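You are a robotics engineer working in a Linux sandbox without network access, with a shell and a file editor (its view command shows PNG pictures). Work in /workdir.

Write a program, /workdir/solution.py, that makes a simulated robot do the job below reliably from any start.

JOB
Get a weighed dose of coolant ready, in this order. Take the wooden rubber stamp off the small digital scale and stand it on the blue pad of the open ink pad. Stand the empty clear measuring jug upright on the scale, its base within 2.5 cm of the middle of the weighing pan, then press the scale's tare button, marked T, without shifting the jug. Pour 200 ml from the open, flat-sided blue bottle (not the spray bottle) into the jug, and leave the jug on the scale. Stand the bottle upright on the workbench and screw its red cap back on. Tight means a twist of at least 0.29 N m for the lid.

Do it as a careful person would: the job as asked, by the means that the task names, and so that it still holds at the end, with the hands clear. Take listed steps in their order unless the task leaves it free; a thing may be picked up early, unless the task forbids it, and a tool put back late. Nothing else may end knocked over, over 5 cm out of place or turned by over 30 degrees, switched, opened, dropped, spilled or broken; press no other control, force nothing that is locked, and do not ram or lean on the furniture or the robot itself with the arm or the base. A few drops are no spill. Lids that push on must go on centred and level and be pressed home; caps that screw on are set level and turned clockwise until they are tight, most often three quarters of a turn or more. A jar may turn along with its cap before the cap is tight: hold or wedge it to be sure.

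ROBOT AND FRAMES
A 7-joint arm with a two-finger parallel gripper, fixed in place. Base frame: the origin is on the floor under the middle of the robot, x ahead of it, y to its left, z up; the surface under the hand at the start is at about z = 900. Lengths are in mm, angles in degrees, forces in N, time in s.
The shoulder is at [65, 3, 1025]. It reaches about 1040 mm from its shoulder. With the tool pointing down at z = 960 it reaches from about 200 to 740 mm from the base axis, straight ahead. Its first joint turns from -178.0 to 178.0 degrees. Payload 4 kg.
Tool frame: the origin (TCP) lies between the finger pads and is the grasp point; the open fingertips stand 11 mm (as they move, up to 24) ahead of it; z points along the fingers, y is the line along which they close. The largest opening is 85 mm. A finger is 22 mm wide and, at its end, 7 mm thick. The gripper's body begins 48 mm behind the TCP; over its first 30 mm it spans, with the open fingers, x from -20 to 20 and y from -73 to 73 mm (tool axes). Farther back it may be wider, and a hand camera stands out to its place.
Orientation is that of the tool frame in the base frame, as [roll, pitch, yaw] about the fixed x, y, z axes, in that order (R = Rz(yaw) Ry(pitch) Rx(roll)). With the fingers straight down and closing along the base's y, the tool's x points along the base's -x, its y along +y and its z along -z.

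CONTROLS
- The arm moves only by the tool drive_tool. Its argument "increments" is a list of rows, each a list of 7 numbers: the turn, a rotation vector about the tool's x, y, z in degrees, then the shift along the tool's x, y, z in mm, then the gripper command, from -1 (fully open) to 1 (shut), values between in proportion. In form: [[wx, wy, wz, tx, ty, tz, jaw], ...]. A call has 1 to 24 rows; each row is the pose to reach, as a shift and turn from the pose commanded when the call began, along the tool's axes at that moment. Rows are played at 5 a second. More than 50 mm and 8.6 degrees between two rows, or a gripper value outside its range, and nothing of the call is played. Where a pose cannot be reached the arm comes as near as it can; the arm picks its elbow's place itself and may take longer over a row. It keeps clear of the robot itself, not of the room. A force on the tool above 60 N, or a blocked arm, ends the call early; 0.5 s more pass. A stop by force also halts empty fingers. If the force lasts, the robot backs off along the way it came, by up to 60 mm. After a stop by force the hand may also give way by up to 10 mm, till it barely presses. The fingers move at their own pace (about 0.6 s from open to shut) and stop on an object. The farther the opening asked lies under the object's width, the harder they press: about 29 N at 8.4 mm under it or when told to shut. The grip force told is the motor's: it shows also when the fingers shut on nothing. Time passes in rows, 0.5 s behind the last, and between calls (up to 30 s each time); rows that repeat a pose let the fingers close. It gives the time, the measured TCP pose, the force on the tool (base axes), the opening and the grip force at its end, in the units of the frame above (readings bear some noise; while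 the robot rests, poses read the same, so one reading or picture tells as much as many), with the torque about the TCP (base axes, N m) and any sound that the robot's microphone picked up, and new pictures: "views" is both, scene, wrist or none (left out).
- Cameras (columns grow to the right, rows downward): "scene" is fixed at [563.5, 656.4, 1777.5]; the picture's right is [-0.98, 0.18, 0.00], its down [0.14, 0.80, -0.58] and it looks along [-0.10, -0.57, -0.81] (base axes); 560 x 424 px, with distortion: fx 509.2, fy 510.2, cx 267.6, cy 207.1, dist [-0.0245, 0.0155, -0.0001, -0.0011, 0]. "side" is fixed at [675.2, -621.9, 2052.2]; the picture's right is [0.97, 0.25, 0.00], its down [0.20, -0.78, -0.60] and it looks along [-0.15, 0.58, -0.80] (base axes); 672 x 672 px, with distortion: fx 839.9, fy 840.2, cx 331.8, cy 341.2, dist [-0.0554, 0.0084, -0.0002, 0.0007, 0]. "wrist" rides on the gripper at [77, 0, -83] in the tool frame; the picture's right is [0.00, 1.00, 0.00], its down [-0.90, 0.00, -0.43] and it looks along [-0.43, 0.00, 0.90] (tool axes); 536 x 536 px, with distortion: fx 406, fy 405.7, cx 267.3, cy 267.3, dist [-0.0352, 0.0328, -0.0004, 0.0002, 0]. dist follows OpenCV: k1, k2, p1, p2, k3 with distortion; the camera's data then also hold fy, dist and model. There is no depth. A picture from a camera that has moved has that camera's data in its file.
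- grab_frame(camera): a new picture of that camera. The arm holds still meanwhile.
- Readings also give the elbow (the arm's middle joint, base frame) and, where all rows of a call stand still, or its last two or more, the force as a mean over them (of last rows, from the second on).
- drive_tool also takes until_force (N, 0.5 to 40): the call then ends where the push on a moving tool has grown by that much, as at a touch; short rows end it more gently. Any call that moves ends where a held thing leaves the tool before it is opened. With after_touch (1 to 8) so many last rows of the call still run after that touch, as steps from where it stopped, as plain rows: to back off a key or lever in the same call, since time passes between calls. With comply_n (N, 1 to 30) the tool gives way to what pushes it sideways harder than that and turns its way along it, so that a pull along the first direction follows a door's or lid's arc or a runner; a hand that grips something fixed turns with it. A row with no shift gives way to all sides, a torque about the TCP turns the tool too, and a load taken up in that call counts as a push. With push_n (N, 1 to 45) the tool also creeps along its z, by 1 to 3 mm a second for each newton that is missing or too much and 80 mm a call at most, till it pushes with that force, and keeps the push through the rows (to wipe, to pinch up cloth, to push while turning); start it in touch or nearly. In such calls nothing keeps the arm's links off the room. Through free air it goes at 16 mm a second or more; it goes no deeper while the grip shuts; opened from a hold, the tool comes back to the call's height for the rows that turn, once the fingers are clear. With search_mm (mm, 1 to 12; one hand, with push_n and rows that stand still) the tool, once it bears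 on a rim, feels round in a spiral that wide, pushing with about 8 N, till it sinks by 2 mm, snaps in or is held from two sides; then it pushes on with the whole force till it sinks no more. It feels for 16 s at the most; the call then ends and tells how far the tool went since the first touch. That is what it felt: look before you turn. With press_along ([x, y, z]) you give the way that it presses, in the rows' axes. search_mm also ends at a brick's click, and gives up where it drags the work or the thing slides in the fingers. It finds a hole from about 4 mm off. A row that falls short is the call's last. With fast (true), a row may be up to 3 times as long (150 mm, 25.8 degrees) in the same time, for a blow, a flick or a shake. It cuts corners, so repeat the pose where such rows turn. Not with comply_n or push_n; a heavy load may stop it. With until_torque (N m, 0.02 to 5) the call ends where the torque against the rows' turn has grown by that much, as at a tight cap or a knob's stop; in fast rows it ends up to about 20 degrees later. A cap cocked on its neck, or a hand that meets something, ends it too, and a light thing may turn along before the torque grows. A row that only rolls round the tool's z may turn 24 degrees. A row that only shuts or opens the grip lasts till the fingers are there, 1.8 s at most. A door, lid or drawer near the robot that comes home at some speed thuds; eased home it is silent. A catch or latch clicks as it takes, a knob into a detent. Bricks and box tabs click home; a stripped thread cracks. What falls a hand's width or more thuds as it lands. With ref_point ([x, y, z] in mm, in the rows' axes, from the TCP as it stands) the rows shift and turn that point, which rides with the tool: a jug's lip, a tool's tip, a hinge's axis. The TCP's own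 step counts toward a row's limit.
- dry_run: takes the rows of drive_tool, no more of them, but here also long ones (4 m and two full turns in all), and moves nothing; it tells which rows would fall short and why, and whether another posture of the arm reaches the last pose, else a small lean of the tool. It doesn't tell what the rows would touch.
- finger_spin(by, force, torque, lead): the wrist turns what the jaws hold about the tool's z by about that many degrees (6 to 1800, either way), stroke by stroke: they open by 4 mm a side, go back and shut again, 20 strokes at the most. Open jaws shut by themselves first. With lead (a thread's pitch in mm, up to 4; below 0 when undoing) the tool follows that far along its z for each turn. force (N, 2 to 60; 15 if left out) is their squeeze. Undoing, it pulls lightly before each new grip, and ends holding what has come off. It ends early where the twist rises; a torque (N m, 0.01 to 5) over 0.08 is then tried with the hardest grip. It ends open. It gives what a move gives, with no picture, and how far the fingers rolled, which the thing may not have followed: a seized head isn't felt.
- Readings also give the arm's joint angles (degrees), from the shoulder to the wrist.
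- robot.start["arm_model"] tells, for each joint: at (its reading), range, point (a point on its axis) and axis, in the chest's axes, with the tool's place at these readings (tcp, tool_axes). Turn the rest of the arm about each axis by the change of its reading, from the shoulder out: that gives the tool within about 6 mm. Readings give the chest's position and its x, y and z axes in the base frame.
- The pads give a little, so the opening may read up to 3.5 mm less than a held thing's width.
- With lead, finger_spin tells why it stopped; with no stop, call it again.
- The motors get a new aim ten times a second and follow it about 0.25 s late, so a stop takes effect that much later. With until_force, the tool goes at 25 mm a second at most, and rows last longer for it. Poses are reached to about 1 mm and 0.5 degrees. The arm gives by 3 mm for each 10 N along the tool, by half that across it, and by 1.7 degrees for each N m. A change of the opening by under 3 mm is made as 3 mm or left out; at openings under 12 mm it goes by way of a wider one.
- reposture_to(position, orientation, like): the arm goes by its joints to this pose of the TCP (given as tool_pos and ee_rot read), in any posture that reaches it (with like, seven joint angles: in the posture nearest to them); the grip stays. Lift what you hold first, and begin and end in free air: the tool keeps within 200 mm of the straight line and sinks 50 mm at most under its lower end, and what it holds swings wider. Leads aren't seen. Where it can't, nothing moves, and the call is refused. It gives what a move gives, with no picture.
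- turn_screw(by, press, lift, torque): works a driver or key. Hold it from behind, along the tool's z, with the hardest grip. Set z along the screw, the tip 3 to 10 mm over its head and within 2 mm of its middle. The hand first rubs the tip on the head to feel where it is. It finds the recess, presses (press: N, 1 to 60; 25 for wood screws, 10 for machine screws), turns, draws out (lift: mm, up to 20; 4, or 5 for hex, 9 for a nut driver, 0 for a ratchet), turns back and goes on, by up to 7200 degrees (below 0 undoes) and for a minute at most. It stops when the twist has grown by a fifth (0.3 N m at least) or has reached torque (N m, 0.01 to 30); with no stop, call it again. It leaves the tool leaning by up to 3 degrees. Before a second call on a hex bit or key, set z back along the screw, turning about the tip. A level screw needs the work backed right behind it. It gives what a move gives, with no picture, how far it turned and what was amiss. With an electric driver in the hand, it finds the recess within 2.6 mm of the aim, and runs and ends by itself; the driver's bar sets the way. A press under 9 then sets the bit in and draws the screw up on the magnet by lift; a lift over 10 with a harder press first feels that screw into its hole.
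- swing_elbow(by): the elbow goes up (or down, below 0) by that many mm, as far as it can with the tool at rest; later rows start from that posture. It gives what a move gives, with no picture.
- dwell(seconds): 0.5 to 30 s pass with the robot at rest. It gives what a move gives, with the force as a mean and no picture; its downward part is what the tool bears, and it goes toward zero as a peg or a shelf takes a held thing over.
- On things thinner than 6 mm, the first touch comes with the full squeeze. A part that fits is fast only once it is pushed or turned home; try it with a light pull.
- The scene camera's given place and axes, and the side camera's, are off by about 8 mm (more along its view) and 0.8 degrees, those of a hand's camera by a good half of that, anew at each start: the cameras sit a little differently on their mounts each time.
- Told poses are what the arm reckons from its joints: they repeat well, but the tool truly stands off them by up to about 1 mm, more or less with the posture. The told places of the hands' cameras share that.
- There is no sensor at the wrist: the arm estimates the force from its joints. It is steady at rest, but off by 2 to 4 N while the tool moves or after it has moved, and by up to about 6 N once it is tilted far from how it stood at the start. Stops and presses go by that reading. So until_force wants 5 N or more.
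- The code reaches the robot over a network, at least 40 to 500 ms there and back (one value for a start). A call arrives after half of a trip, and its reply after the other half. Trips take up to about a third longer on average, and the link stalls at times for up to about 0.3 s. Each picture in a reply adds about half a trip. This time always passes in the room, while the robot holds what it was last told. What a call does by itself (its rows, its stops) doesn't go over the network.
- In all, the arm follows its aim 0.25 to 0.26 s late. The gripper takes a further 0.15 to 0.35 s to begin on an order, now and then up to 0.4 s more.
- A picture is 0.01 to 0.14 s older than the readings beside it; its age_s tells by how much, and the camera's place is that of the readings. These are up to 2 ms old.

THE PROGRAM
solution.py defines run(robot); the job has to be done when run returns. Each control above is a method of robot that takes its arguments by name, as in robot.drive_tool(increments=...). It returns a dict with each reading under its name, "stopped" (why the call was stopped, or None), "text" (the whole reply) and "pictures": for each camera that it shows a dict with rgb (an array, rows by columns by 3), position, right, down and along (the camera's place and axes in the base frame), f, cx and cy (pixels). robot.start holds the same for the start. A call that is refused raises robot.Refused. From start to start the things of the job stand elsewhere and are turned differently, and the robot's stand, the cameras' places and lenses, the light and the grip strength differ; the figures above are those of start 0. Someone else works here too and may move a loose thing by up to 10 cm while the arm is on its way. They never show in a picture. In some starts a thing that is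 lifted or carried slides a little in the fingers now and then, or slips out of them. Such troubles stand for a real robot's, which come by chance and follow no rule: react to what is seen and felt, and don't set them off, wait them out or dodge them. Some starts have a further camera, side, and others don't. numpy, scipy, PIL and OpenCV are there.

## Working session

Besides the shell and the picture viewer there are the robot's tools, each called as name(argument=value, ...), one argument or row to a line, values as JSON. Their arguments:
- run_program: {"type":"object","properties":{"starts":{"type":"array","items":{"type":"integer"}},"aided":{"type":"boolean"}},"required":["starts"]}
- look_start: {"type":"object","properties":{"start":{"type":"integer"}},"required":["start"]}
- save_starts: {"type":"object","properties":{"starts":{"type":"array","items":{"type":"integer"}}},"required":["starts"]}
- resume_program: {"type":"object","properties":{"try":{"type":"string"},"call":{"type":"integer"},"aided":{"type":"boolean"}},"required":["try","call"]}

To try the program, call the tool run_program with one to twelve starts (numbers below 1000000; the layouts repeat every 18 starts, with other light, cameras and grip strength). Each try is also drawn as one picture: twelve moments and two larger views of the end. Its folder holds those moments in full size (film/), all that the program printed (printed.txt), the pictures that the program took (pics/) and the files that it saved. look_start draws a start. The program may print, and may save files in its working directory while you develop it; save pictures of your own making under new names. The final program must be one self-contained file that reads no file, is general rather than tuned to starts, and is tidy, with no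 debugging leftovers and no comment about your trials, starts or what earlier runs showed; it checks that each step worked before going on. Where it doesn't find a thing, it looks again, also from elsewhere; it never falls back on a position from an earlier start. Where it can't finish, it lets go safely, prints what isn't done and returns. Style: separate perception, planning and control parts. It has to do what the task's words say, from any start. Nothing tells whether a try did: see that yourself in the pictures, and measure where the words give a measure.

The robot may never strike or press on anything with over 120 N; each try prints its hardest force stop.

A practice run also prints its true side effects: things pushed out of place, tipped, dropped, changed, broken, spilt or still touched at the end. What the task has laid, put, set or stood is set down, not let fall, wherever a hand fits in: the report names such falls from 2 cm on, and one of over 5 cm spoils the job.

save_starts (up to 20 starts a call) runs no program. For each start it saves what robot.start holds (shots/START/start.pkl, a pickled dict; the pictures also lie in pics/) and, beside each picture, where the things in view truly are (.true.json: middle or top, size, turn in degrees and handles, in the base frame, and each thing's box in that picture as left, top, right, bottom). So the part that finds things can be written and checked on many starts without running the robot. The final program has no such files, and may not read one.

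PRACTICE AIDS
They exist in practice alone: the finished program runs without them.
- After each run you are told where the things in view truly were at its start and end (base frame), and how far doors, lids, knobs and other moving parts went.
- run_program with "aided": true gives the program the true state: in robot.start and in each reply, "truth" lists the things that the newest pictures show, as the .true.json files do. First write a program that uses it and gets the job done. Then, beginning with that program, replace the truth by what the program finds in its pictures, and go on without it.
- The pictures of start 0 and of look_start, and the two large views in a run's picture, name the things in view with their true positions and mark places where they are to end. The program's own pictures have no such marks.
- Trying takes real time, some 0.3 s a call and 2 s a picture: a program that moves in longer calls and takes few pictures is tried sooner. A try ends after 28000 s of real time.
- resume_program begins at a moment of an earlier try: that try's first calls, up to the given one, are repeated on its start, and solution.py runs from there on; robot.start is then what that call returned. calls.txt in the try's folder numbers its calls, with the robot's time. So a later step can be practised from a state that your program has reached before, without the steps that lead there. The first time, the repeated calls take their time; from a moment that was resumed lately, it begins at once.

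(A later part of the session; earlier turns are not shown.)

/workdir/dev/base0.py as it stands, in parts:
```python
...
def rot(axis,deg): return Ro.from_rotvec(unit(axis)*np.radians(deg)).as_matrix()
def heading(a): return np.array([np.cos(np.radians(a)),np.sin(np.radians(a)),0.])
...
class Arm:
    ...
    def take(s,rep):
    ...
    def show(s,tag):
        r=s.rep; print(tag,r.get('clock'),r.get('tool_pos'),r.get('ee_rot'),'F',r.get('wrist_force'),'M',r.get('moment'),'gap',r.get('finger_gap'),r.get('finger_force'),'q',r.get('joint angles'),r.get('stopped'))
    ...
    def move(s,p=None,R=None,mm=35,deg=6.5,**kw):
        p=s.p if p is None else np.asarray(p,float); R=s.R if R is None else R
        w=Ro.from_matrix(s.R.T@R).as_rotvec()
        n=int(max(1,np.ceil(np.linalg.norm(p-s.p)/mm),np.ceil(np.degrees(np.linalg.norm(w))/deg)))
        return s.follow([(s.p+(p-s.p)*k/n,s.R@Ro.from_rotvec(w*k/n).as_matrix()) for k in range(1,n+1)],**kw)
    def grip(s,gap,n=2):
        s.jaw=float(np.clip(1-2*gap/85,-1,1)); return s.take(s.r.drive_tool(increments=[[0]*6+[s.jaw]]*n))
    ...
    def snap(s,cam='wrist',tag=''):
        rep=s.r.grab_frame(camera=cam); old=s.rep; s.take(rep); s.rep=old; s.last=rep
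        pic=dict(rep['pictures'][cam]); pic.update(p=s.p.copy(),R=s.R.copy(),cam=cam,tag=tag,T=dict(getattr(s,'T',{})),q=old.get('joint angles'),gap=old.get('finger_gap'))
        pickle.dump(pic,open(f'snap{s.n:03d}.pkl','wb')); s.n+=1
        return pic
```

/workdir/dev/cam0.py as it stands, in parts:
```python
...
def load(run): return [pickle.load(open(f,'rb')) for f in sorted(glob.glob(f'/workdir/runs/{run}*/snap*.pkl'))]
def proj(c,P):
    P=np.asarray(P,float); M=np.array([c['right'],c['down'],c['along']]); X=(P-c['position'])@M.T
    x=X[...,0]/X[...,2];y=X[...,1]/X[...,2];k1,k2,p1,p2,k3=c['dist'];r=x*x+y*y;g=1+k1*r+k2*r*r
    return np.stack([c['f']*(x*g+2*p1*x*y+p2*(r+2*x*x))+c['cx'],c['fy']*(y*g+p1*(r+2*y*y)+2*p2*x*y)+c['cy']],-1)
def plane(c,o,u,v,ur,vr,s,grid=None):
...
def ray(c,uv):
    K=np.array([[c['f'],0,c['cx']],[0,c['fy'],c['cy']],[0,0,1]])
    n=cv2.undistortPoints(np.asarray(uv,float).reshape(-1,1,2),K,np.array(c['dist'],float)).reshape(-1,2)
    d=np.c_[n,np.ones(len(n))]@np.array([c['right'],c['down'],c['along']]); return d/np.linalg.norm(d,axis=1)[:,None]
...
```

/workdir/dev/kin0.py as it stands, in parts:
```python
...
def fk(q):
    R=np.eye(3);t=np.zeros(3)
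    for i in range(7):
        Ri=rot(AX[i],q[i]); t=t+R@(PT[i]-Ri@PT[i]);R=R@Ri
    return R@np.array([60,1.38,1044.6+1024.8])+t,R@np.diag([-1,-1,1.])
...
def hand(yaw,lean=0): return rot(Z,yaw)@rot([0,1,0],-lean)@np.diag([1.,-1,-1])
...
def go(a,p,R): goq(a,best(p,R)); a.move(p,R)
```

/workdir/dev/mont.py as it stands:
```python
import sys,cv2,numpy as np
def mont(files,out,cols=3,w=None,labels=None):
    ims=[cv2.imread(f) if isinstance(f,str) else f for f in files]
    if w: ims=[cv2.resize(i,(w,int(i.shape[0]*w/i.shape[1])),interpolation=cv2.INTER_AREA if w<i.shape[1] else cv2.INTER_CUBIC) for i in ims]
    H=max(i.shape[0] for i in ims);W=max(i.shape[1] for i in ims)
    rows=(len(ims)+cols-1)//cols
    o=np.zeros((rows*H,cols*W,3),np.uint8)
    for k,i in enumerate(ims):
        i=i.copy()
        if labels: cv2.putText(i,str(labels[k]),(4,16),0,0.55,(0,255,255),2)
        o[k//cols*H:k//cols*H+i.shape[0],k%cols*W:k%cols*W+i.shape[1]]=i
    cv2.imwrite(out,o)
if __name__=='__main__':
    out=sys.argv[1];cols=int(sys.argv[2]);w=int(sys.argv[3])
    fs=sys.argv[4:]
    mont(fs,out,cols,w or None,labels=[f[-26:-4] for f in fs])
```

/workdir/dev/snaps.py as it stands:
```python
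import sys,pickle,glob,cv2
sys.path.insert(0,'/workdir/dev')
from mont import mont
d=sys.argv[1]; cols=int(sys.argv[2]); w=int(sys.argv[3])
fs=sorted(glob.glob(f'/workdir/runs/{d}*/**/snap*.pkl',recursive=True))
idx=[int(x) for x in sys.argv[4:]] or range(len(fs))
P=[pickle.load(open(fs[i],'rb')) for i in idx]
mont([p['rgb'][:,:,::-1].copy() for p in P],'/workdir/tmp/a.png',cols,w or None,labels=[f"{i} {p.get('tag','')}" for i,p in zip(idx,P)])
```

View /workdir/tmp/a.png

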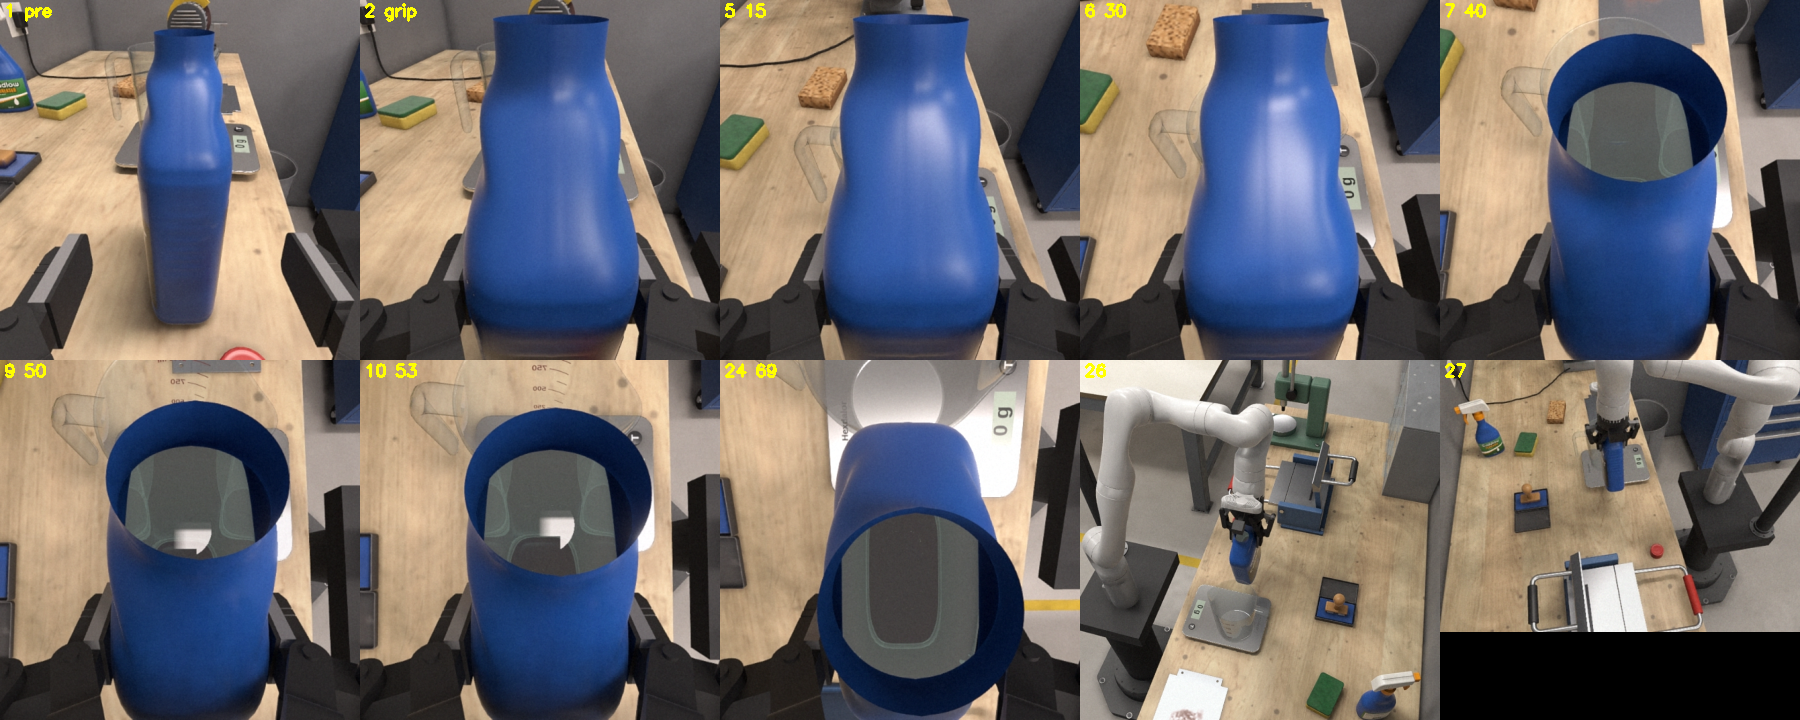

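```bash
cd /workdir; cat > dev/e4.py <<'E'
def run(robot):
    a=Arm(robot)
    B=np.array([432,174,900.]); hd=-83; R=hand(hd,82); g=B+Z*92-heading(hd)*14.5
    go(a,B+Z*330,hand(hd,30))
    a.move(g-R[:,2]*80+Z*190,hand(hd,70)); a.move(g-R[:,2]*85+Z*60,hand(hd,80)); a.move(g-R[:,2]*80,R); a.show('pre'); a.snap(tag='pre')
    a.move(g-R[:,2]*10,R); a.move(g,R); a.show('at'); a.grip(0,4); a.show('grip'); a.snap(tag='grip')
    Rb=a.R.T@rot(Z,hd); lip=a.R.T@(B+Z*218+heading(hd)*17-a.p)
    a.move(a.p+Z*120); a.show('lift')
    J=np.array([473,-72,1063.]); H=-75; h=heading(H)
    def pose(t):
        R=rot(Z,H)@rot([0,1,0],t)@rot(Z,10)@Rb.T
        back=np.interp(t,[0,30,45],[130,55,15]); up=np.interp(t,[0,30,45,60,90],[130,125,112,88,58])
        return J-h*back+Z*up-R@lip,R
    a.move(*pose(0))
    for t in [15,30,40,45,50,53,56,59,62,65,67,69,71,73,75]:
        a.move(*pose(t),deg=2); a.snap(tag=f'{t}'); print(t,a.rep['clock'],a.rep['ee_rot'],a.T['coolant bottle']['tilt'],a.rep['wrist_force'])
        if 'heard' in a.rep['text']: print(a.rep['text'].split('heard')[1])
        if t>=56:
            a.take(robot.dwell(seconds=4)); a.snap(tag=f'{t} +4s'); print('   ',a.rep['wrist_force'])
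    a.snap('side');a.snap('scene')
    a.move(*pose(55),deg=2); a.snap(tag='back'); print(a.T['measuring jug'])
E
cat dev/base0.py dev/kin0.py dev/e4.py > solution.py
```

```text
(no output)
```

resume_program(
  try="005_start0",
  call=66,
  aided=true,
)

```text
start 0: the program ran to its end; ended at 181 s after 66 calls; force stops 0; side effects: oil tipped; oil is still touched; picture: runs/008_start0/film.png
truly, at the start (base frame, mm): rubber stamp middle [464.0, -70.0, 957.0], turned 0.0 degrees; ink top [736.0, 27.0, 914.0], turned 1.0 degrees; measuring jug middle [752.0, 316.0, 972.0], turned 0.0 degrees; bench scale pan top [464.0, -70.0, 918.0], turned -90.0 degrees; bench scale tare button middle [360.0, -125.0, 919.0], slid to -0.0 (shut 0.0, open 2.0); coolant bottle middle [432.0, 174.0, 1011.0], turned 97.0 degrees; workbench top top [646.0, -20.0, 900.0], turned -90.0 degrees; bench scale middle [446.0, -70.0, 909.0], turned -90.0 degrees; lid middle [380.0, 270.0, 911.0], turned 0.0 degrees
truly, at the end (base frame, mm): rubber stamp middle [737.0, 27.0, 953.0], turned 1.0 degrees; ink top [736.0, 27.0, 914.0], turned 0.0 degrees; measuring jug middle [490.0, -71.0, 990.0], turned -5.0 degrees; bench scale pan top [464.0, -70.0, 918.0], turned -90.0 degrees; bench scale tare button middle [360.0, -125.0, 919.0], slid to -0.0 (shut 0.0, open 2.0); coolant bottle middle [441.0, 35.0, 1111.0], turned 123.0 degrees; workbench top top [646.0, -20.0, 900.0], turned -90.0 degrees; bench scale middle [446.0, -70.0, 909.0], turned -90.0 degrees; lid middle [380.0, 270.0, 911.0], turned 0.0 degrees; ink pad middle [736.0, 63.0, 908.0], turned 0.0 degrees; folder bending handle middle [427.0, 420.0, 962.0], turned to -0.0 degrees (shut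 0.0, open 100.0); folder clamp middle [637.0, 420.0, 1064.0], turned to 80.0 degrees (shut 0.0, open 80.0)
truly, parts that move: bench scale tare button slides from 0 (shut) to 2 (open) mm: -0 at the start, -0 to -0 on the way, -0 at the end; folder clamp turns from 0 (shut) to 80 (open) degrees: 80 at the start, 80 to 80 on the way, 80 at the end; folder bending handle turns from 0 (shut) to 100 (open) degrees: -0 at the start, -0 to -0 on the way, -0 at the end
pre 106.2 [420.5, 266.9, 1002.5] [179.1, -82.0, -82.2] F [3.0, 1.2, -0.5] M [-0.18, 0.7, -0.26] gap 85.2 0.0 q [81.4, 75.4, 61.8, 55.5, 13.7, 113.0, -108.4] None
at 108.2 [430.0, 188.4, 991.7] [177.3, -82.3, -80.4] F [2.5, 1.4, -1.9] M [-0.37, 0.66, -0.25] gap 85.2 0.1 q [83.7, 72.8, 63.4, 74.3, 14.1, 97.6, -110.5] None
grip 110.2 [430.2, 188.6, 991.8] [177.2, -82.3, -80.1] F [2.2, 1.9, -2.0] M [-0.38, 0.66, -0.31] gap 57.2 29.2 q [83.7, 72.8, 63.4, 74.4, 14.1, 97.4, -110.5] None
lift 112.0 [430.0, 188.2, 1111.3] [179.0, -81.7, -81.9] F [2.8, 0.2, -12.7] M [-0.35, 0.61, -0.14] gap 57.2 29.0 q [84.4, 62.6, 68.1, 70.8, 22.5, 103.0, -101.5] None
15 115.6 [-173.6, -67.6, -71.1] 15 [1.9, 0.7, -11.7]
30 118.0 [-172.4, -52.5, -71.9] 30 [1.6, -0.6, -12.5]
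40 120.0 [-171.7, -42.8, -72.6] 40 [2.6, 1.7, -13.3]
45 121.5 [-171.0, -37.3, -73.0] 45 [1.6, 0.4, -12.5]
50 122.8 [-171.1, -32.5, -73.0] 50 [1.4, -0.3, -13.0]
53 124.0 [-171.2, -29.5, -72.8] 53 [3.1, -0.5, -13.6]
56 125.3 [-170.8, -26.6, -73.1] 56 [3.3, 0.9, -13.3]
    [3.0, 0.8, -12.8]
59 131.2 [-170.8, -23.1, -73.1] 59 [1.7, 0.4, -13.4]
    [1.6, 0.2, -13.3]
62 137.4 [-170.5, -20.5, -73.3] 62 [2.0, 0.7, -11.0]
    [1.5, 1.0, -11.0]
65 143.4 [-170.7, -17.7, -73.2] 65 [1.1, 0.1, -11.6]
    [0.9, 0.1, -12.1]
67 149.3 [-170.3, -15.6, -73.3] 67 [0.5, -0.6, -11.7]
    [0.6, -0.4, -11.2]
69 155.3 [-170.5, -13.2, -73.2] 69 [1.5, 0.8, -11.8]
    [0.9, 0.6, -12.0]
71 161.3 [-170.3, -11.8, -73.2] 71 [1.3, 0.5, -12.5]
    [1.2, 0.1, -11.6]
73 167.3 [-170.4, -9.2, -73.4] 73 [0.9, -0.1, -12.2]
    [1.0, 0.0, -11.8]
75 173.1 [-170.3, -7.6, -73.4] 75 [1.9, -0.1, -11.4]
    [1.8, -0.2, -11.0]
{'name': 'measuring jug', 'centre': [490.0, -71.0, 990.0], 'size': [173.0, 120.0, 145.0], 'yaw': -5.0, 'tilt': 0, 'foot_top_z': [918.0, 1063.0], 'handles': [[570.0, -78.0, 998.0]]}
```

```bash
cd /workdir; python3 dev/snaps.py 008 6 300 5 8 10 12 14 15 17 19 21 23 25 26 
```

```text
(no output)
```

View /workdir/tmp/a.png

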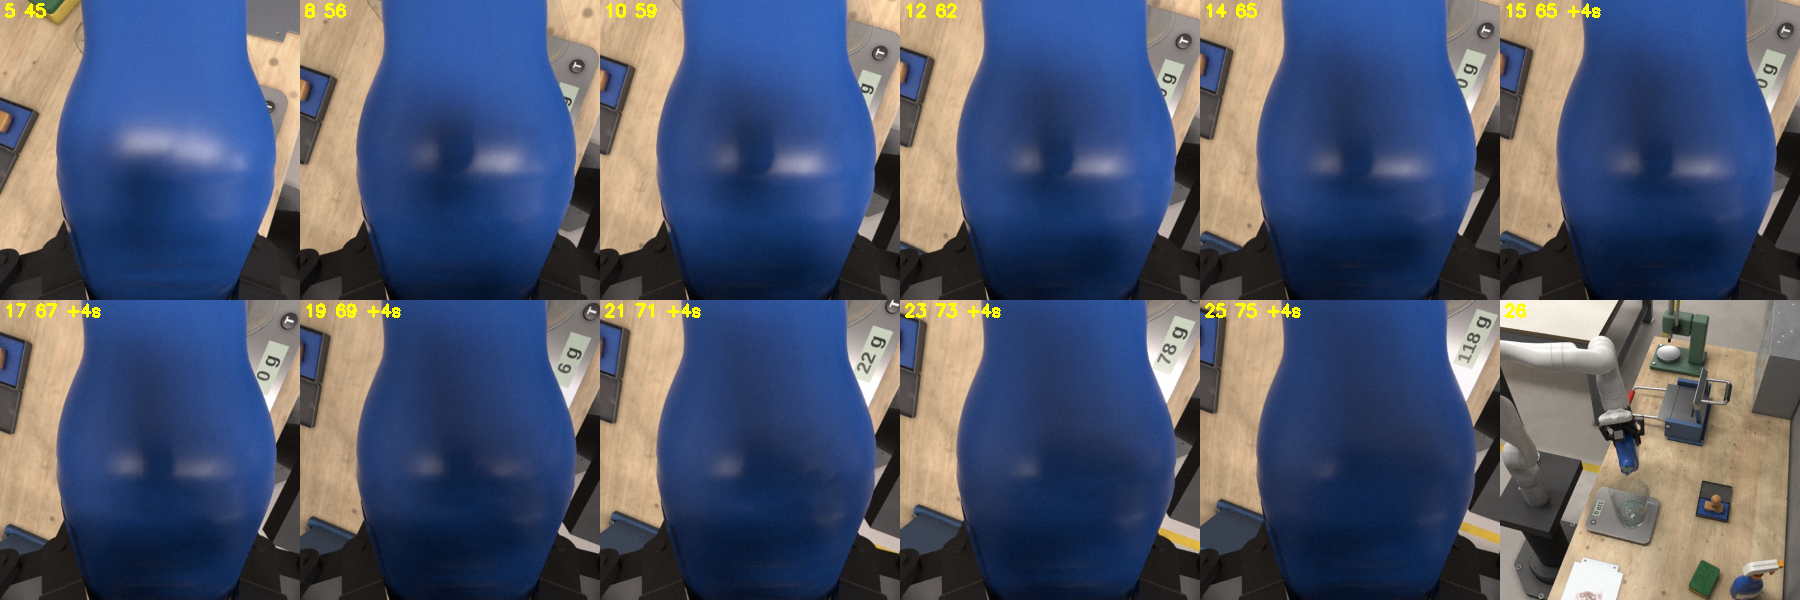

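```bash
cd /workdir; ls -l --time-style=full-iso runs/008_start0/*.pkl runs/008_start0/printed.txt runs/008_start0/solution.py | awk '{print $7,$9}' | cut -c1-8,36- | tr '\n' ' '; python3 - <<'E'
import sys; sys.path.insert(0,'/workdir/dev')
from cam0 import *; from mont import mont
S=load('008');ims=[];L=[]
for i in list(range(16,29)):
    c=S[i]; ims.append(plane(c,[360,-70,918],[0,-1,0],[-1,0,0],(-50,70),(-25,25),2.2));L.append(c['tag'])
mont(ims,'/workdir/tmp/a.png',5,labels=L)
c=S[26]; cv2.imwrite('/workdir/tmp/b.png',cv2.resize(c['rgb'][330:560,180:380,::-1],None,fx=2,fy=2,interpolation=cv2.INTER_CUBIC))
mont(['/workdir/tmp/a.png','/workdir/tmp/b.png'],'/workdir/tmp/a.png',1)
print(S[28]['T']['measuring jug'],S[28]['T']['coolant bottle'])
E
```

```text
00:30:08printed.txt 00:08:01snap000.pkl 00:08:08snap001.pkl 00:08:19snap002.pkl 00:08:25snap003.pkl 00:08:30snap004.pkl 00:08:34snap005.pkl 00:08:38snap006.pkl 00:08:42snap007.pkl 00:09:07snap008.pkl 00:09:20snap009.pkl 00:09:39snap010.pkl 00:10:03snap011.pkl 00:10:29snap012.pkl 00:10:56snap013.pkl 00:11:18snap014.pkl 00:11:49snap015.pkl 00:12:11snap016.pkl 00:12:45snap017.pkl 00:13:09snap018.pkl 00:15:45snap019.pkl 00:16:15snap020.pkl 00:19:48snap021.pkl 00:20:49snap022.pkl 00:23:59snap023.pkl 00:24:43snap024.pkl 00:28:37snap025.pkl 00:28:47snap026.pkl 00:28:57snap027.pkl 00:30:08snap028.pkl 00:07:39solution.py {'name': 'measuring jug', 'centre': [490.0, -71.0, 990.0], 'size': [173.0, 120.0, 145.0], 'yaw': -5.0, 'tilt': 0, 'foot_top_z': [918.0, 1063.0], 'handles': [[570.0, -78.0, 998.0]]} {'name': 'coolant bottle', 'centre': [441.0, 35.0, 1111.0], 'size': [117.0, 58.0, 223.0], 'yaw': 123.0, 'tilt': 55, 'foot_top_z': [996.0, 1227.0]}
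```

View /workdir/tmp/a.png

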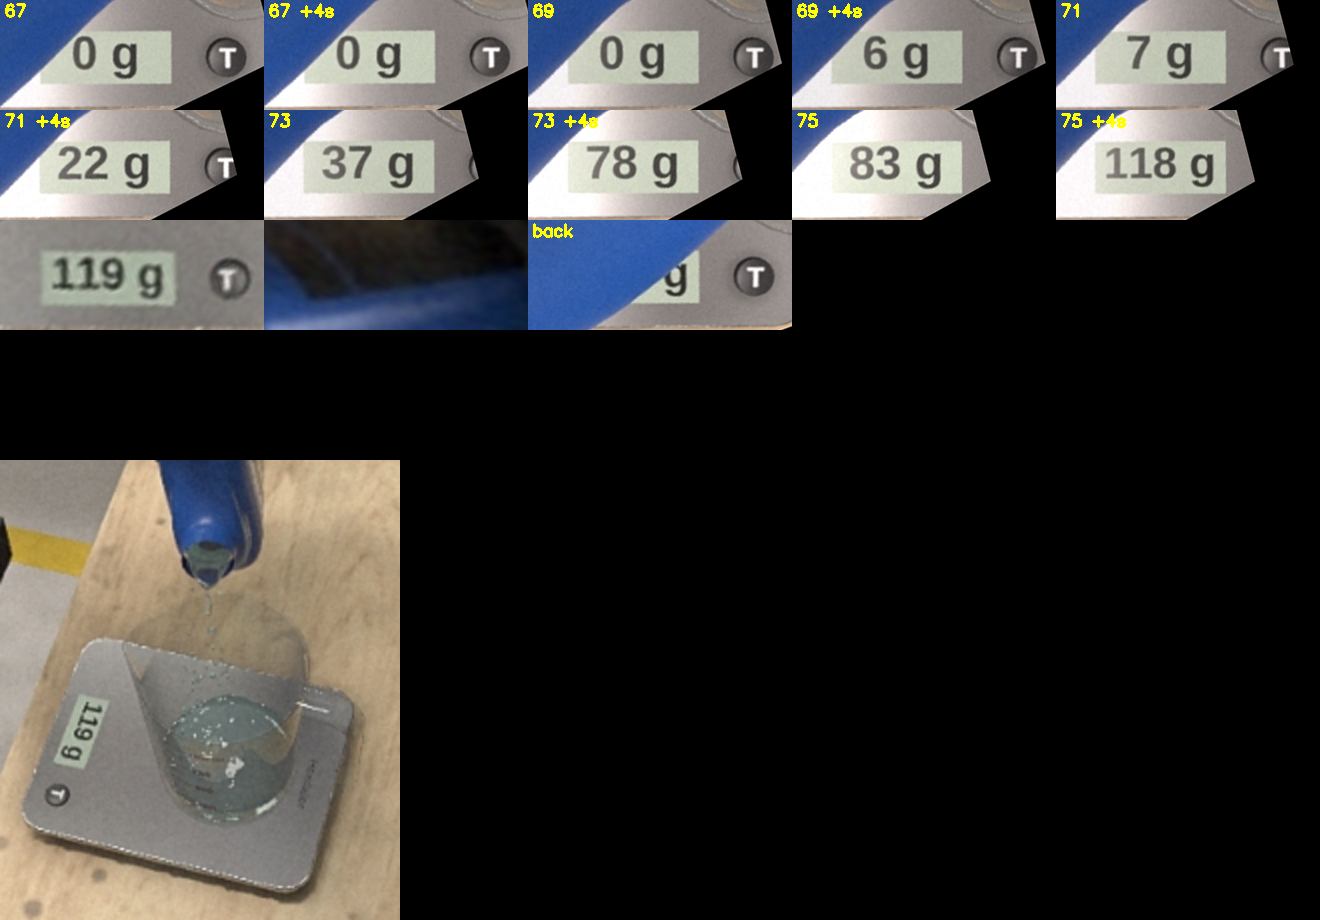

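```bash
cd /workdir
cat > dev/ba.py <<'E'
import sys; sys.path.insert(0,'/workdir/dev')
from cam0 import *
from scipy.spatial.transform import Rotation as Ro
from scipy.optimize import least_squares
np.set_printoptions(precision=2,suppress=True,linewidth=200)
def fixc(c,x):
    M=np.array([c['right'],c['down'],c['along']]); u,_,v=np.linalg.svd(M); M=u@v
    d=dict(c); d['position']=c['position']+x[:3]@M
    d['right'],d['down'],d['along']=Ro.from_rotvec(np.radians(x[3:6])).as_matrix().T@M; return d
def hit(c,uv,z):
    d=ray(c,uv); return c['position']+d*((z-c['position'][2])/d[:,2])[:,None]
def ba(S,freez=False):
    x=np.zeros(7)
    for it in range(3):
        X,Y=np.meshgrid(np.arange(0,1000.),np.arange(-600,900.));P=np.stack([X,Y,X*0+900+x[6]],-1);G=[]
        for c in S:
            d=fixc(c,x);u=proj(d,P).astype(np.float32);u[((P-d['position'])@d['along'])<.7*np.linalg.norm(P-d['position'],axis=-1)]=-9
            im=np.log(c['rgb'].astype(np.float32)+4);b=cv2.GaussianBlur(im,(0,0),1.5)
            w=((b[...,0]-b[...,2]>.2)&(b[...,0]-b[...,2]<.75)&(b[...,1]>4.3)).astype(np.uint8)
            g=cv2.remap(im.mean(2),u[...,0],u[...,1],cv2.INTER_LINEAR);m=cv2.erode(cv2.remap(w,u[...,0],u[...,1],cv2.INTER_NEAREST),np.ones((45,45)))
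            g=cv2.GaussianBlur(g,(0,0),1.2)-cv2.GaussianBlur(g,(0,0),5)
            G.append((np.clip(128+g*900,0,255).astype(np.uint8),m,d))
        obs=[]
        for i in range(len(S)):
            for j in range(i):
                m=G[i][1]&G[j][1]
                if m.sum()<2000: continue
                p=cv2.goodFeaturesToTrack(G[i][0],25,.15,25,mask=m,blockSize=9)
                if p is None: continue
                q,st,e=cv2.calcOpticalFlowPyrLK(G[i][0],G[j][0],p,None,winSize=(25,25),maxLevel=1 if it==0 else 0)
                k=(st.ravel()>0)&(np.linalg.norm(p-q,axis=2).ravel()<(14 if it==0 else 3))
                if k.sum()<2: continue
                f=lambda p:np.c_[p[k,0]+[0,-600],np.full(k.sum(),900+x[6])]
                obs.append((i,j,proj(G[i][2],f(p)),proj(G[j][2],f(q))))
        def res(x):
            C=[fixc(c,x) for c in S]
            return np.concatenate([(hit(C[i],a,900+x[6])-hit(C[j],b,900+x[6]))[:,:2].ravel() for i,j,a,b in obs]+[[x[6]*(0.01 if freez else 100)]])
        r=least_squares(res,x,loss='soft_l1',f_scale=.4);x=r.x;print(x,len(r.fun),np.median(np.abs(r.fun)))
    return x
if __name__=='__main__':
    S=[c for c in load('002') if c['cam']=='wrist']; S5=load('005')
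    S=S[::2]+[S5[i] for i in (0,3,4,5,11,14,15)]+load('007')[:2]
    ba(S,True); np.save('/workdir/tmp/cal0.npy',ba(S))
E
time python3 dev/ba.py
```

```text
[-3.58 -1.73 -2.05  0.09  0.27  0.31 -0.26] 953 0.4129410398188895
[-3.65 -1.54 -2.12  0.13  0.27  0.32 -0.35] 1093 0.34696471753099445
[-3.64 -1.53 -2.13  0.13  0.27  0.33 -0.36] 1093 0.33658825750097776
[-3.57 -1.65 -2.2   0.09  0.27  0.32 -0.  ] 953 0.4270985056332961
[-3.72 -1.33 -2.28  0.15  0.28  0.33 -0.03] 1083 0.36330303647972073
[-3.71 -1.33 -2.29  0.15  0.28  0.33 -0.03] 1067 0.37253472509340213/workdir/dev/ba.py:17: RuntimeWarning: overflow encountered in cast
  d=fixc(c,x);u=proj(d,P).astype(np.float32);u[((P-d['position'])@d['along'])<.7*np.linalg.norm(P-d['position'],axis=-1)]=-9

real	0m24.793s
user	0m22.423s
sys	0m2.559s
```

```bash
cd /workdir; python3 - <<'E' 2>&1 | grep -v Warn
import sys; sys.path.insert(0,'/workdir/dev')
from ba import *; from mont import mont
x=np.load('/workdir/tmp/cal0.npy')
S2=[fixc(c,x) for c in load('002')];S5=[fixc(c,x) for c in load('005')];S7=[fixc(c,x) for c in load('007')]
ims=[]
c=S5[3]; c2=dict(c); c2['rgb']=(255*(c['rgb']/255.)**.6).astype(np.uint8)
for sg in(1,-1): ims.append(plane(c2,c['p']+c['R'][:,1]*42.6*sg,c['R'][:,2],-c['R'][:,0],(-35,25),(-25,25),8,5))
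c=S7[1]; h=np.radians(7); ims.append(plane(c,[432,174,900],[np.cos(h),np.sin(h),0],[0,0,-1],(-60,60),(130,230),4,10))
c=S5[16]; ims.append(plane(c,[432,174,1115],[1,0,0],[0,-1,0],(-30,30),(-25,25),8,5))
c=S5[3]; ims.append(plane(c,[736,27,914],[0,-1,0],[-1,0,0],(-120,40),(-66,66),3,10))
c=S2[10]; ims.append(plane(c,[464,-70,918],[0,-1,0],[-1,0,0],(-60,100),(20,150),3,10))
mont(ims,'/workdir/tmp/a.png',3)
E
```

```text
(no output)
```

View /workdir/tmp/a.png

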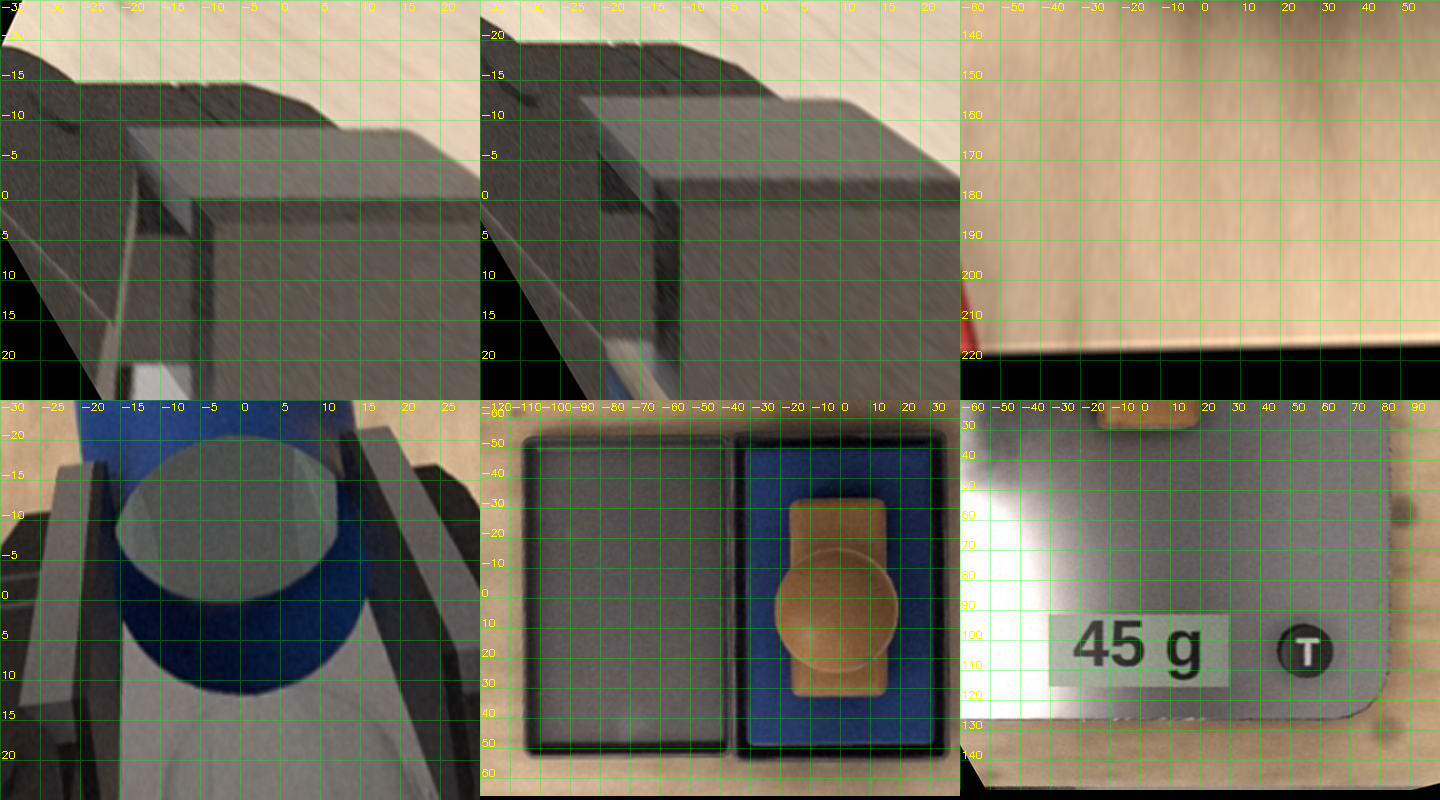

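```bash
cd /workdir; cat dev/base0.py dev/kin0.py > tmp/k.py; cat >> tmp/k.py <<'E'
import re,glob,sys
def jac(q):
    p,R=fk(q);J=np.zeros((6,7))
    for i in range(7):
        d=q.copy();d[i]+=.01;p2,R2=fk(d);J[:3,i]=(p2-p)/.01;J[3:,i]=Ro.from_matrix(R2@R.T).as_rotvec()*300/.01
    return p,R,J
for run in('002','005','007'):
    Q=[np.array(eval(m)) for m in re.findall(r' q (\[.*?\])',open(glob.glob(f'/workdir/runs/{run}*/printed.txt')[0]).read())]
    for q0,q1 in zip(Q,Q[1:]):
        if np.abs(q1-q0).max()<10: continue
        p0,R0=fk(q0);p1,R1=fk(q1);w=Ro.from_matrix(R0.T@R1).as_rotvec();q=q0.copy()
        for t in list(np.linspace(0,1,25))+[1,1]:
            p,R,J=jac(q);e=np.r_[p0+(p1-p0)*t-p,Ro.from_matrix(R0@Ro.from_rotvec(w*t).as_matrix()@R.T).as_rotvec()*300]
            q+=J.T@np.linalg.solve(J@J.T+1e-3*np.eye(6),e)
        print(run,np.round(q0),np.round(q1),np.round(q1-q))
sys.path.insert(0,'/workdir/dev')
from ba import *; from mont import mont
x=np.load('/workdir/tmp/cal0.npy');S7=[fixc(c,x) for c in load('007')]
h=np.radians(7); mont([plane(S7[i],[432,174,900],[np.cos(h),np.sin(h),0],[0,0,-1],(-50,50),(-235,-130),4,10) for i in(1,2)],'/workdir/tmp/a.png',2)
E
python3 tmp/k.py
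```

```text
002 [108. -20.  65.  73.  28. 102. 148.] [136. -19.  82.  71.  30.  88. 157.] [-0.  0.  0.  0. -0. -0.  0.]
002 [136. -19.  82.  71.  30.  88. 157.] [176. -38. 105.  49.  49.  95. 156.] [-0. -1. -3.  0.  3.  1. -1.]
002 [176. -38. 105.  49.  49.  95. 156.] [175. -44.  90.  48.  62. 102. 152.] [ -1.  -5. -14.   0.  12.   5.  -4.]
002 [175. -44.  90.  48.  62. 102. 152.] [175. -53.  73.  41.  77. 110. 175.] [  2.  -5. -15.  -0.  14.   6.  -3.]
002 [175. -53.  73.  41.  77. 110. 175.] [173. -32. 109.  46.  35. 117. 159.] [ -1.  13.  37.   0. -28. -13.  14.]
002 [173. -32. 109.  46.  35. 117. 159.] [163. -25. 110.  63.  24. 107. 136.] [-0. -0. -0.  0.  0.  0. -0.]
002 [163. -25. 110.  63.  24. 107. 136.] [122. -24. 103.  67.  24. 106. 170.] [ 0.  0.  1. -0. -1. -0.  1.]
002 [122. -24. 103.  67.  24. 106. 170.] [114. -33.  92.  92.  34.  87. 156.] [ -1.  -8. -11.   0.   8.   5.  -9.]
002 [114. -33.  92.  92.  34.  87. 156.] [118. -23. 110.  92.  22.  81. 110.] [-0. -0. -0.  0.  0.  0. -0.]
002 [118. -23. 110.  92.  22.  81. 110.] [126. -17. 126.  92.  14.  79.  58.] [ 0.  0.  0. -0. -0. -0.  0.]
002 [126. -17. 126.  92.  14.  79.  58.] [134. -15. 138.  91.  10.  78.   3.] [-0. -0. -1.  0.  0.  0. -0.]
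005 [-8. 13.  3. 81. -1. 85. 11.] [-10.  17.   0.  98.   0.  64.  10.] [-2.  0. -3. -0.  1. -0. -1.]
005 [-10.  17.   0.  98.   0.  64.  10.] [-10.  14.   0.  88.   0.  78.  10.] [ 0. -0.  0.  0. -0.  0.  0.]
005 [-10.  14.   0.  88.   0.  78.  10.] [  2.  64.   1.   6.  -1. 109.  -2.] [-0.  0. -0. -0.  0.  0. -0.]
005 [  2.  64.   1.   6.  -1. 109.  -2.] [  2.  60.   0.  20.  -1. 100.  -2.] [ 0. -0.  0.  0. -0.  0.  0.]
005 [  2.  60.   0.  20.  -1. 100.  -2.] [ 29.  37.   3.  47.  10.  75. -38.] [-2.  0. -4. -0.  3.  0. -1.]
005 [ 29.  37.   3.  47.  10.  75. -38.] [ 26.  42.   1.  52.  12.  64. -40.] [-1.  0. -2. -0.  2.  0. -1.]
005 [ 23.  42.   0.  50.  11.  66. -36.] [ 10.  31.  -2.  48.   7.  76. -23.] [ 0. -0.  0.  0. -0. -0.  0.]
005 [ 10.  31.  -2.  48.   7.  76. -23.] [-24.  -1.   2. 110. -13.  48.  20.] [-5.  0. -5. -0. -0.  0.  0.]
005 [-23.   0.   2. 111. -14.  46.  21.] [-22.   4.  14. 122. -15.  50.  72.] [ 8. -0.  8.  0. -1.  0.  1.]
005 [-22.   5.  13. 124. -16.  47.  73.] [ 12.  14. -17.  77.   4.  90.  68.] [-1.  0. -2. -0.  0.  0. -0.]
007 [ 69.  31.  62.  49.   3. 117. -92.] [ 83.  77.  76.  52.   6. 115. -98.] [  3.   5.  15.   0. -10.  -1.   9.]
007 [ 83.  77.  76.  52.   6. 115. -98.] [  86.   75.   76.   72.    7.   99. -100.] [-0. -0. -0. -0.  0.  0. -0.]
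007 [ 87.  74.  78.  72.   8.  99. -97.] [ 76.  57.  81.  77.   9.  91. -91.] [-0. -1. -1. -0.  1.  0. -1.]
007 [ 76.  57.  81.  77.   9.  91. -91.] [ 73.  46.  82.  76.   4.  92. -87.] [ 0.  0.  1.  0. -1. -0.  1.]
```

View /workdir/tmp/a.png

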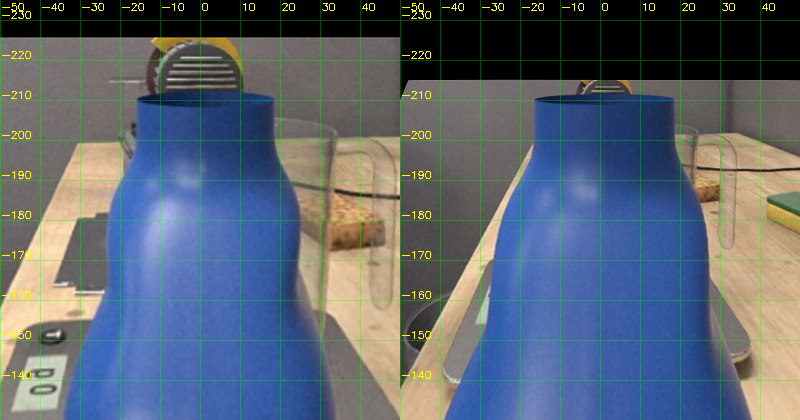

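```bash
cd /workdir; cat > dev/e5.py <<'E'
def extra(a):
    return [l for l in a.rep['text'].split('\n') if l.split(':')[0] not in('clock','tool_pos','ee_rot','wrist_force','moment','finger_gap','finger_force','joint angles','elbow','chest position','chest axes') and not l.startswith('joints allow')]
def run(robot):
    a=Arm(robot)
    B=np.array([432,174,900.]); C=np.array([380,270,900.])
    a.move([360,300,1200],hand(140,0)); a.move([380,270,1060],hand(170,12)); a.show('over'); a.snap(tag='cap')
    a.grip(60); R=hand(170,0); a.move(C+Z*29,R,until_force=8); a.show('at'); a.grip(0,4); a.show('grip'); a.snap(tag='held')
    a.move(C+Z*280); a.move(B+Z*280,hand(185,0)); a.show('over'); a.snap(tag='over'); a.move(B+Z*258,hand(185,0)); a.snap(tag='over'); print(a.T['lid'])
    a.move(B+Z*215,until_force=6); a.show('touch'); a.snap(tag='touch'); print(a.T['lid'],extra(a))
    for k in range(4):
        a.take(robot.drive_tool(increments=[[0,0,10*i,0,0,0,1] for i in range(1,9)],push_n=15,until_torque=.4)); a.show('turn'); a.snap(tag='turn'); print(a.T['lid'],a.T['coolant bottle'],extra(a))
        if a.rep['stopped']: break
    for k in range(4):
        if a.rep['stopped']: break
        if k==0:
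            a.take(robot.drive_tool(increments=[[0,0,0,0,0,-4,1]])); a.grip(60,3); a.take(robot.drive_tool(increments=[[0,0,-20*i,0,0,0,a.jaw] for i in range(1,17)])); a.grip(0,4); a.show('regrip')
        a.take(robot.drive_tool(increments=[[0,0,10*i,0,0,0,1] for i in range(1,9)],push_n=15,until_torque=.4)); a.show('turn'); a.snap(tag='turn'); print(a.T['lid'],a.T['coolant bottle'],extra(a))
E
cat dev/base0.py dev/kin0.py dev/e5.py > solution.py
```

```text
(no output)
```

resume_program(
  try="005_start0",
  call=66,
  aided=true,
)

```text
start 0: the program ran to its end; ended at 145 s after 34 calls; force stops 0; side effects: oil/cap is still touched; picture: runs/009_start0/film.png
truly, at the start (base frame, mm): rubber stamp middle [464.0, -70.0, 957.0], turned 0.0 degrees; ink top [736.0, 27.0, 914.0], turned 1.0 degrees; measuring jug middle [752.0, 316.0, 972.0], turned 0.0 degrees; bench scale pan top [464.0, -70.0, 918.0], turned -90.0 degrees; bench scale tare button middle [360.0, -125.0, 919.0], slid to -0.0 (shut 0.0, open 2.0); coolant bottle middle [432.0, 174.0, 1011.0], turned 97.0 degrees; workbench top top [646.0, -20.0, 900.0], turned -90.0 degrees; bench scale middle [446.0, -70.0, 909.0], turned -90.0 degrees; lid middle [380.0, 270.0, 911.0], turned 0.0 degrees
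truly, at the end (base frame, mm): rubber stamp middle [737.0, 27.0, 953.0], turned 1.0 degrees; ink top [736.0, 27.0, 914.0], turned 0.0 degrees; measuring jug middle [490.0, -71.0, 990.0], turned -5.0 degrees; bench scale pan top [464.0, -70.0, 918.0], turned -90.0 degrees; bench scale tare button middle [360.0, -125.0, 919.0], slid to -0.0 (shut 0.0, open 2.0); coolant bottle middle [433.0, 174.0, 1011.0], turned 76.0 degrees; workbench top top [646.0, -20.0, 900.0], turned -90.0 degrees; lid middle [433.0, 174.0, 1116.0], turned 96.0 degrees; folder bending handle middle [427.0, 420.0, 962.0], turned to -0.0 degrees (shut 0.0, open 100.0); folder clamp middle [637.0, 420.0, 1064.0], turned to 80.0 degrees (shut 0.0, open 80.0); bench scale middle [446.0, -70.0, 909.0], turned -90.0 degrees; ink pad middle [736.0, 63.0, 908.0], turned 0.0 degrees
truly, parts that move: bench scale tare button slides from 0 (shut) to 2 (open) mm: -0 at the start, -0 to -0 on the way, -0 at the end; folder clamp turns from 0 (shut) to 80 (open) degrees: 80 at the start, 80 to 80 on the way, 80 at the end; folder bending handle turns from 0 (shut) to 100 (open) degrees: -0 at the start, -0 to -0 on the way, -0 at the end; press lever turns from 0 (shut) to 80 (open) degrees: -0 at the start, -0 to -0 on the way, -0 at the end
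, 1011.0], 'size': [117.0, 58.0, 223.0], 'yaw': 97.0, 'tilt': 0, 'foot_top_z': [900.0, 1123.0]} []
turn 122.7 [432.7, 174.2, 1132.8] [-179.8, 0.7, -134.4] F [-1.6, -0.3, 13.0] M [0.16, -0.2, 0.19] gap 39.6 28.8 q [33.3, 12.7, 11.3, 76.1, -2.6, 90.7, -156.7] None
{'name': 'lid', 'centre': [433.0, 174.0, 1116.0], 'size': [40.0, 40.0, 22.0], 'yaw': 56.0, 'tilt': 0, 'foot_top_z': [1105.0, 1127.0]} {'name': 'coolant bottle', 'centre': [433.0, 174.0, 1011.0], 'size': [117.0, 58.0, 223.0], 'yaw': 32.0, 'tilt': 0, 'foot_top_z': [900.0, 1123.0]} []
regrip 133.8 [432.2, 174.0, 1128.6] [179.7, 0.3, -175.2] F [-0.8, 0.0, -1.5] M [0.01, -0.04, 0.01] gap 39.2 28.7 q [-19.6, 28.9, -77.0, 74.9, 28.3, 96.7, 133.0] None
turn 136.5 [432.7, 173.4, 1128.6] [179.6, 0.3, 105.4] F [-0.2, 1.4, 12.1] M [-0.58, 0.39, 0.14] gap 39.2 29.1 q [-11.0, 20.2, -54.1, 75.0, 16.7, 92.5, 64.8] None
{'name': 'lid', 'centre': [433.0, 173.0, 1116.0], 'size': [40.0, 40.0, 22.0], 'yaw': -24.0, 'tilt': 0, 'foot_top_z': [1105.0, 1127.0]} {'name': 'coolant bottle', 'centre': [433.0, 173.0, 1011.0], 'size': [117.0, 58.0, 223.0], 'yaw': -46.0, 'tilt': 0, 'foot_top_z': [900.0, 1123.0]} []
turn 139.3 [432.5, 174.2, 1128.4] [179.9, -0.4, 25.5] F [-3.3, -0.8, 13.9] M [0.1, -0.04, 0.19] gap 39.2 29.0 q [-0.4, 16.2, -35.7, 75.5, 9.5, 90.9, -8.5] None
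{'name': 'lid', 'centre': [432.0, 174.0, 1116.0], 'size': [40.0, 40.0, 22.0], 'yaw': -104.0, 'tilt': 0, 'foot_top_z': [1105.0, 1127.0]} {'name': 'coolant bottle', 'centre': [432.0, 174.0, 1011.0], 'size': [117.0, 58.0, 223.0], 'yaw': -125.0, 'tilt': 0, 'foot_top_z': [900.0, 1123.0]} []
turn 142.2 [432.7, 173.6, 1128.6] [-179.6, -0.6, -54.3] F [0.6, 0.1, 12.9] M [-0.39, 0.17, 0.33] gap 39.2 29.0 q [10.0, 14.3, -20.7, 75.9, 5.5, 90.3, -84.4] None
{'name': 'lid', 'centre': [432.0, 174.0, 1116.0], 'size': [40.0, 40.0, 22.0], 'yaw': 176.0, 'tilt': 0, 'foot_top_z': [1105.0, 1127.0]} {'name': 'coolant bottle', 'centre': [432.0, 175.0, 1011.0], 'size': [117.0, 58.0, 223.0], 'yaw': 156.0, 'tilt': 0, 'foot_top_z': [900.0, 1123.0]} []
turn 145.1 [432.3, 173.4, 1128.4] [-179.7, 0.3, -134.5] F [-1.0, -0.3, 12.1] M [-0.14, 0.22, 0.13] gap 39.2 29.0 q [19.3, 13.3, -7.6, 76.2, 1.9, 90.2, -161.2] None
{'name': 'lid', 'centre': [433.0, 174.0, 1116.0], 'size': [40.0, 40.0, 22.0], 'yaw': 96.0, 'tilt': 0, 'foot_top_z': [1105.0, 1127.0]} {'name': 'coolant bottle', 'centre': [433.0, 174.0, 1011.0], 'size': [117.0, 58.0, 223.0], 'yaw': 76.0, 'tilt': 0, 'foot_top_z': [900.0, 1123.0]} []
```

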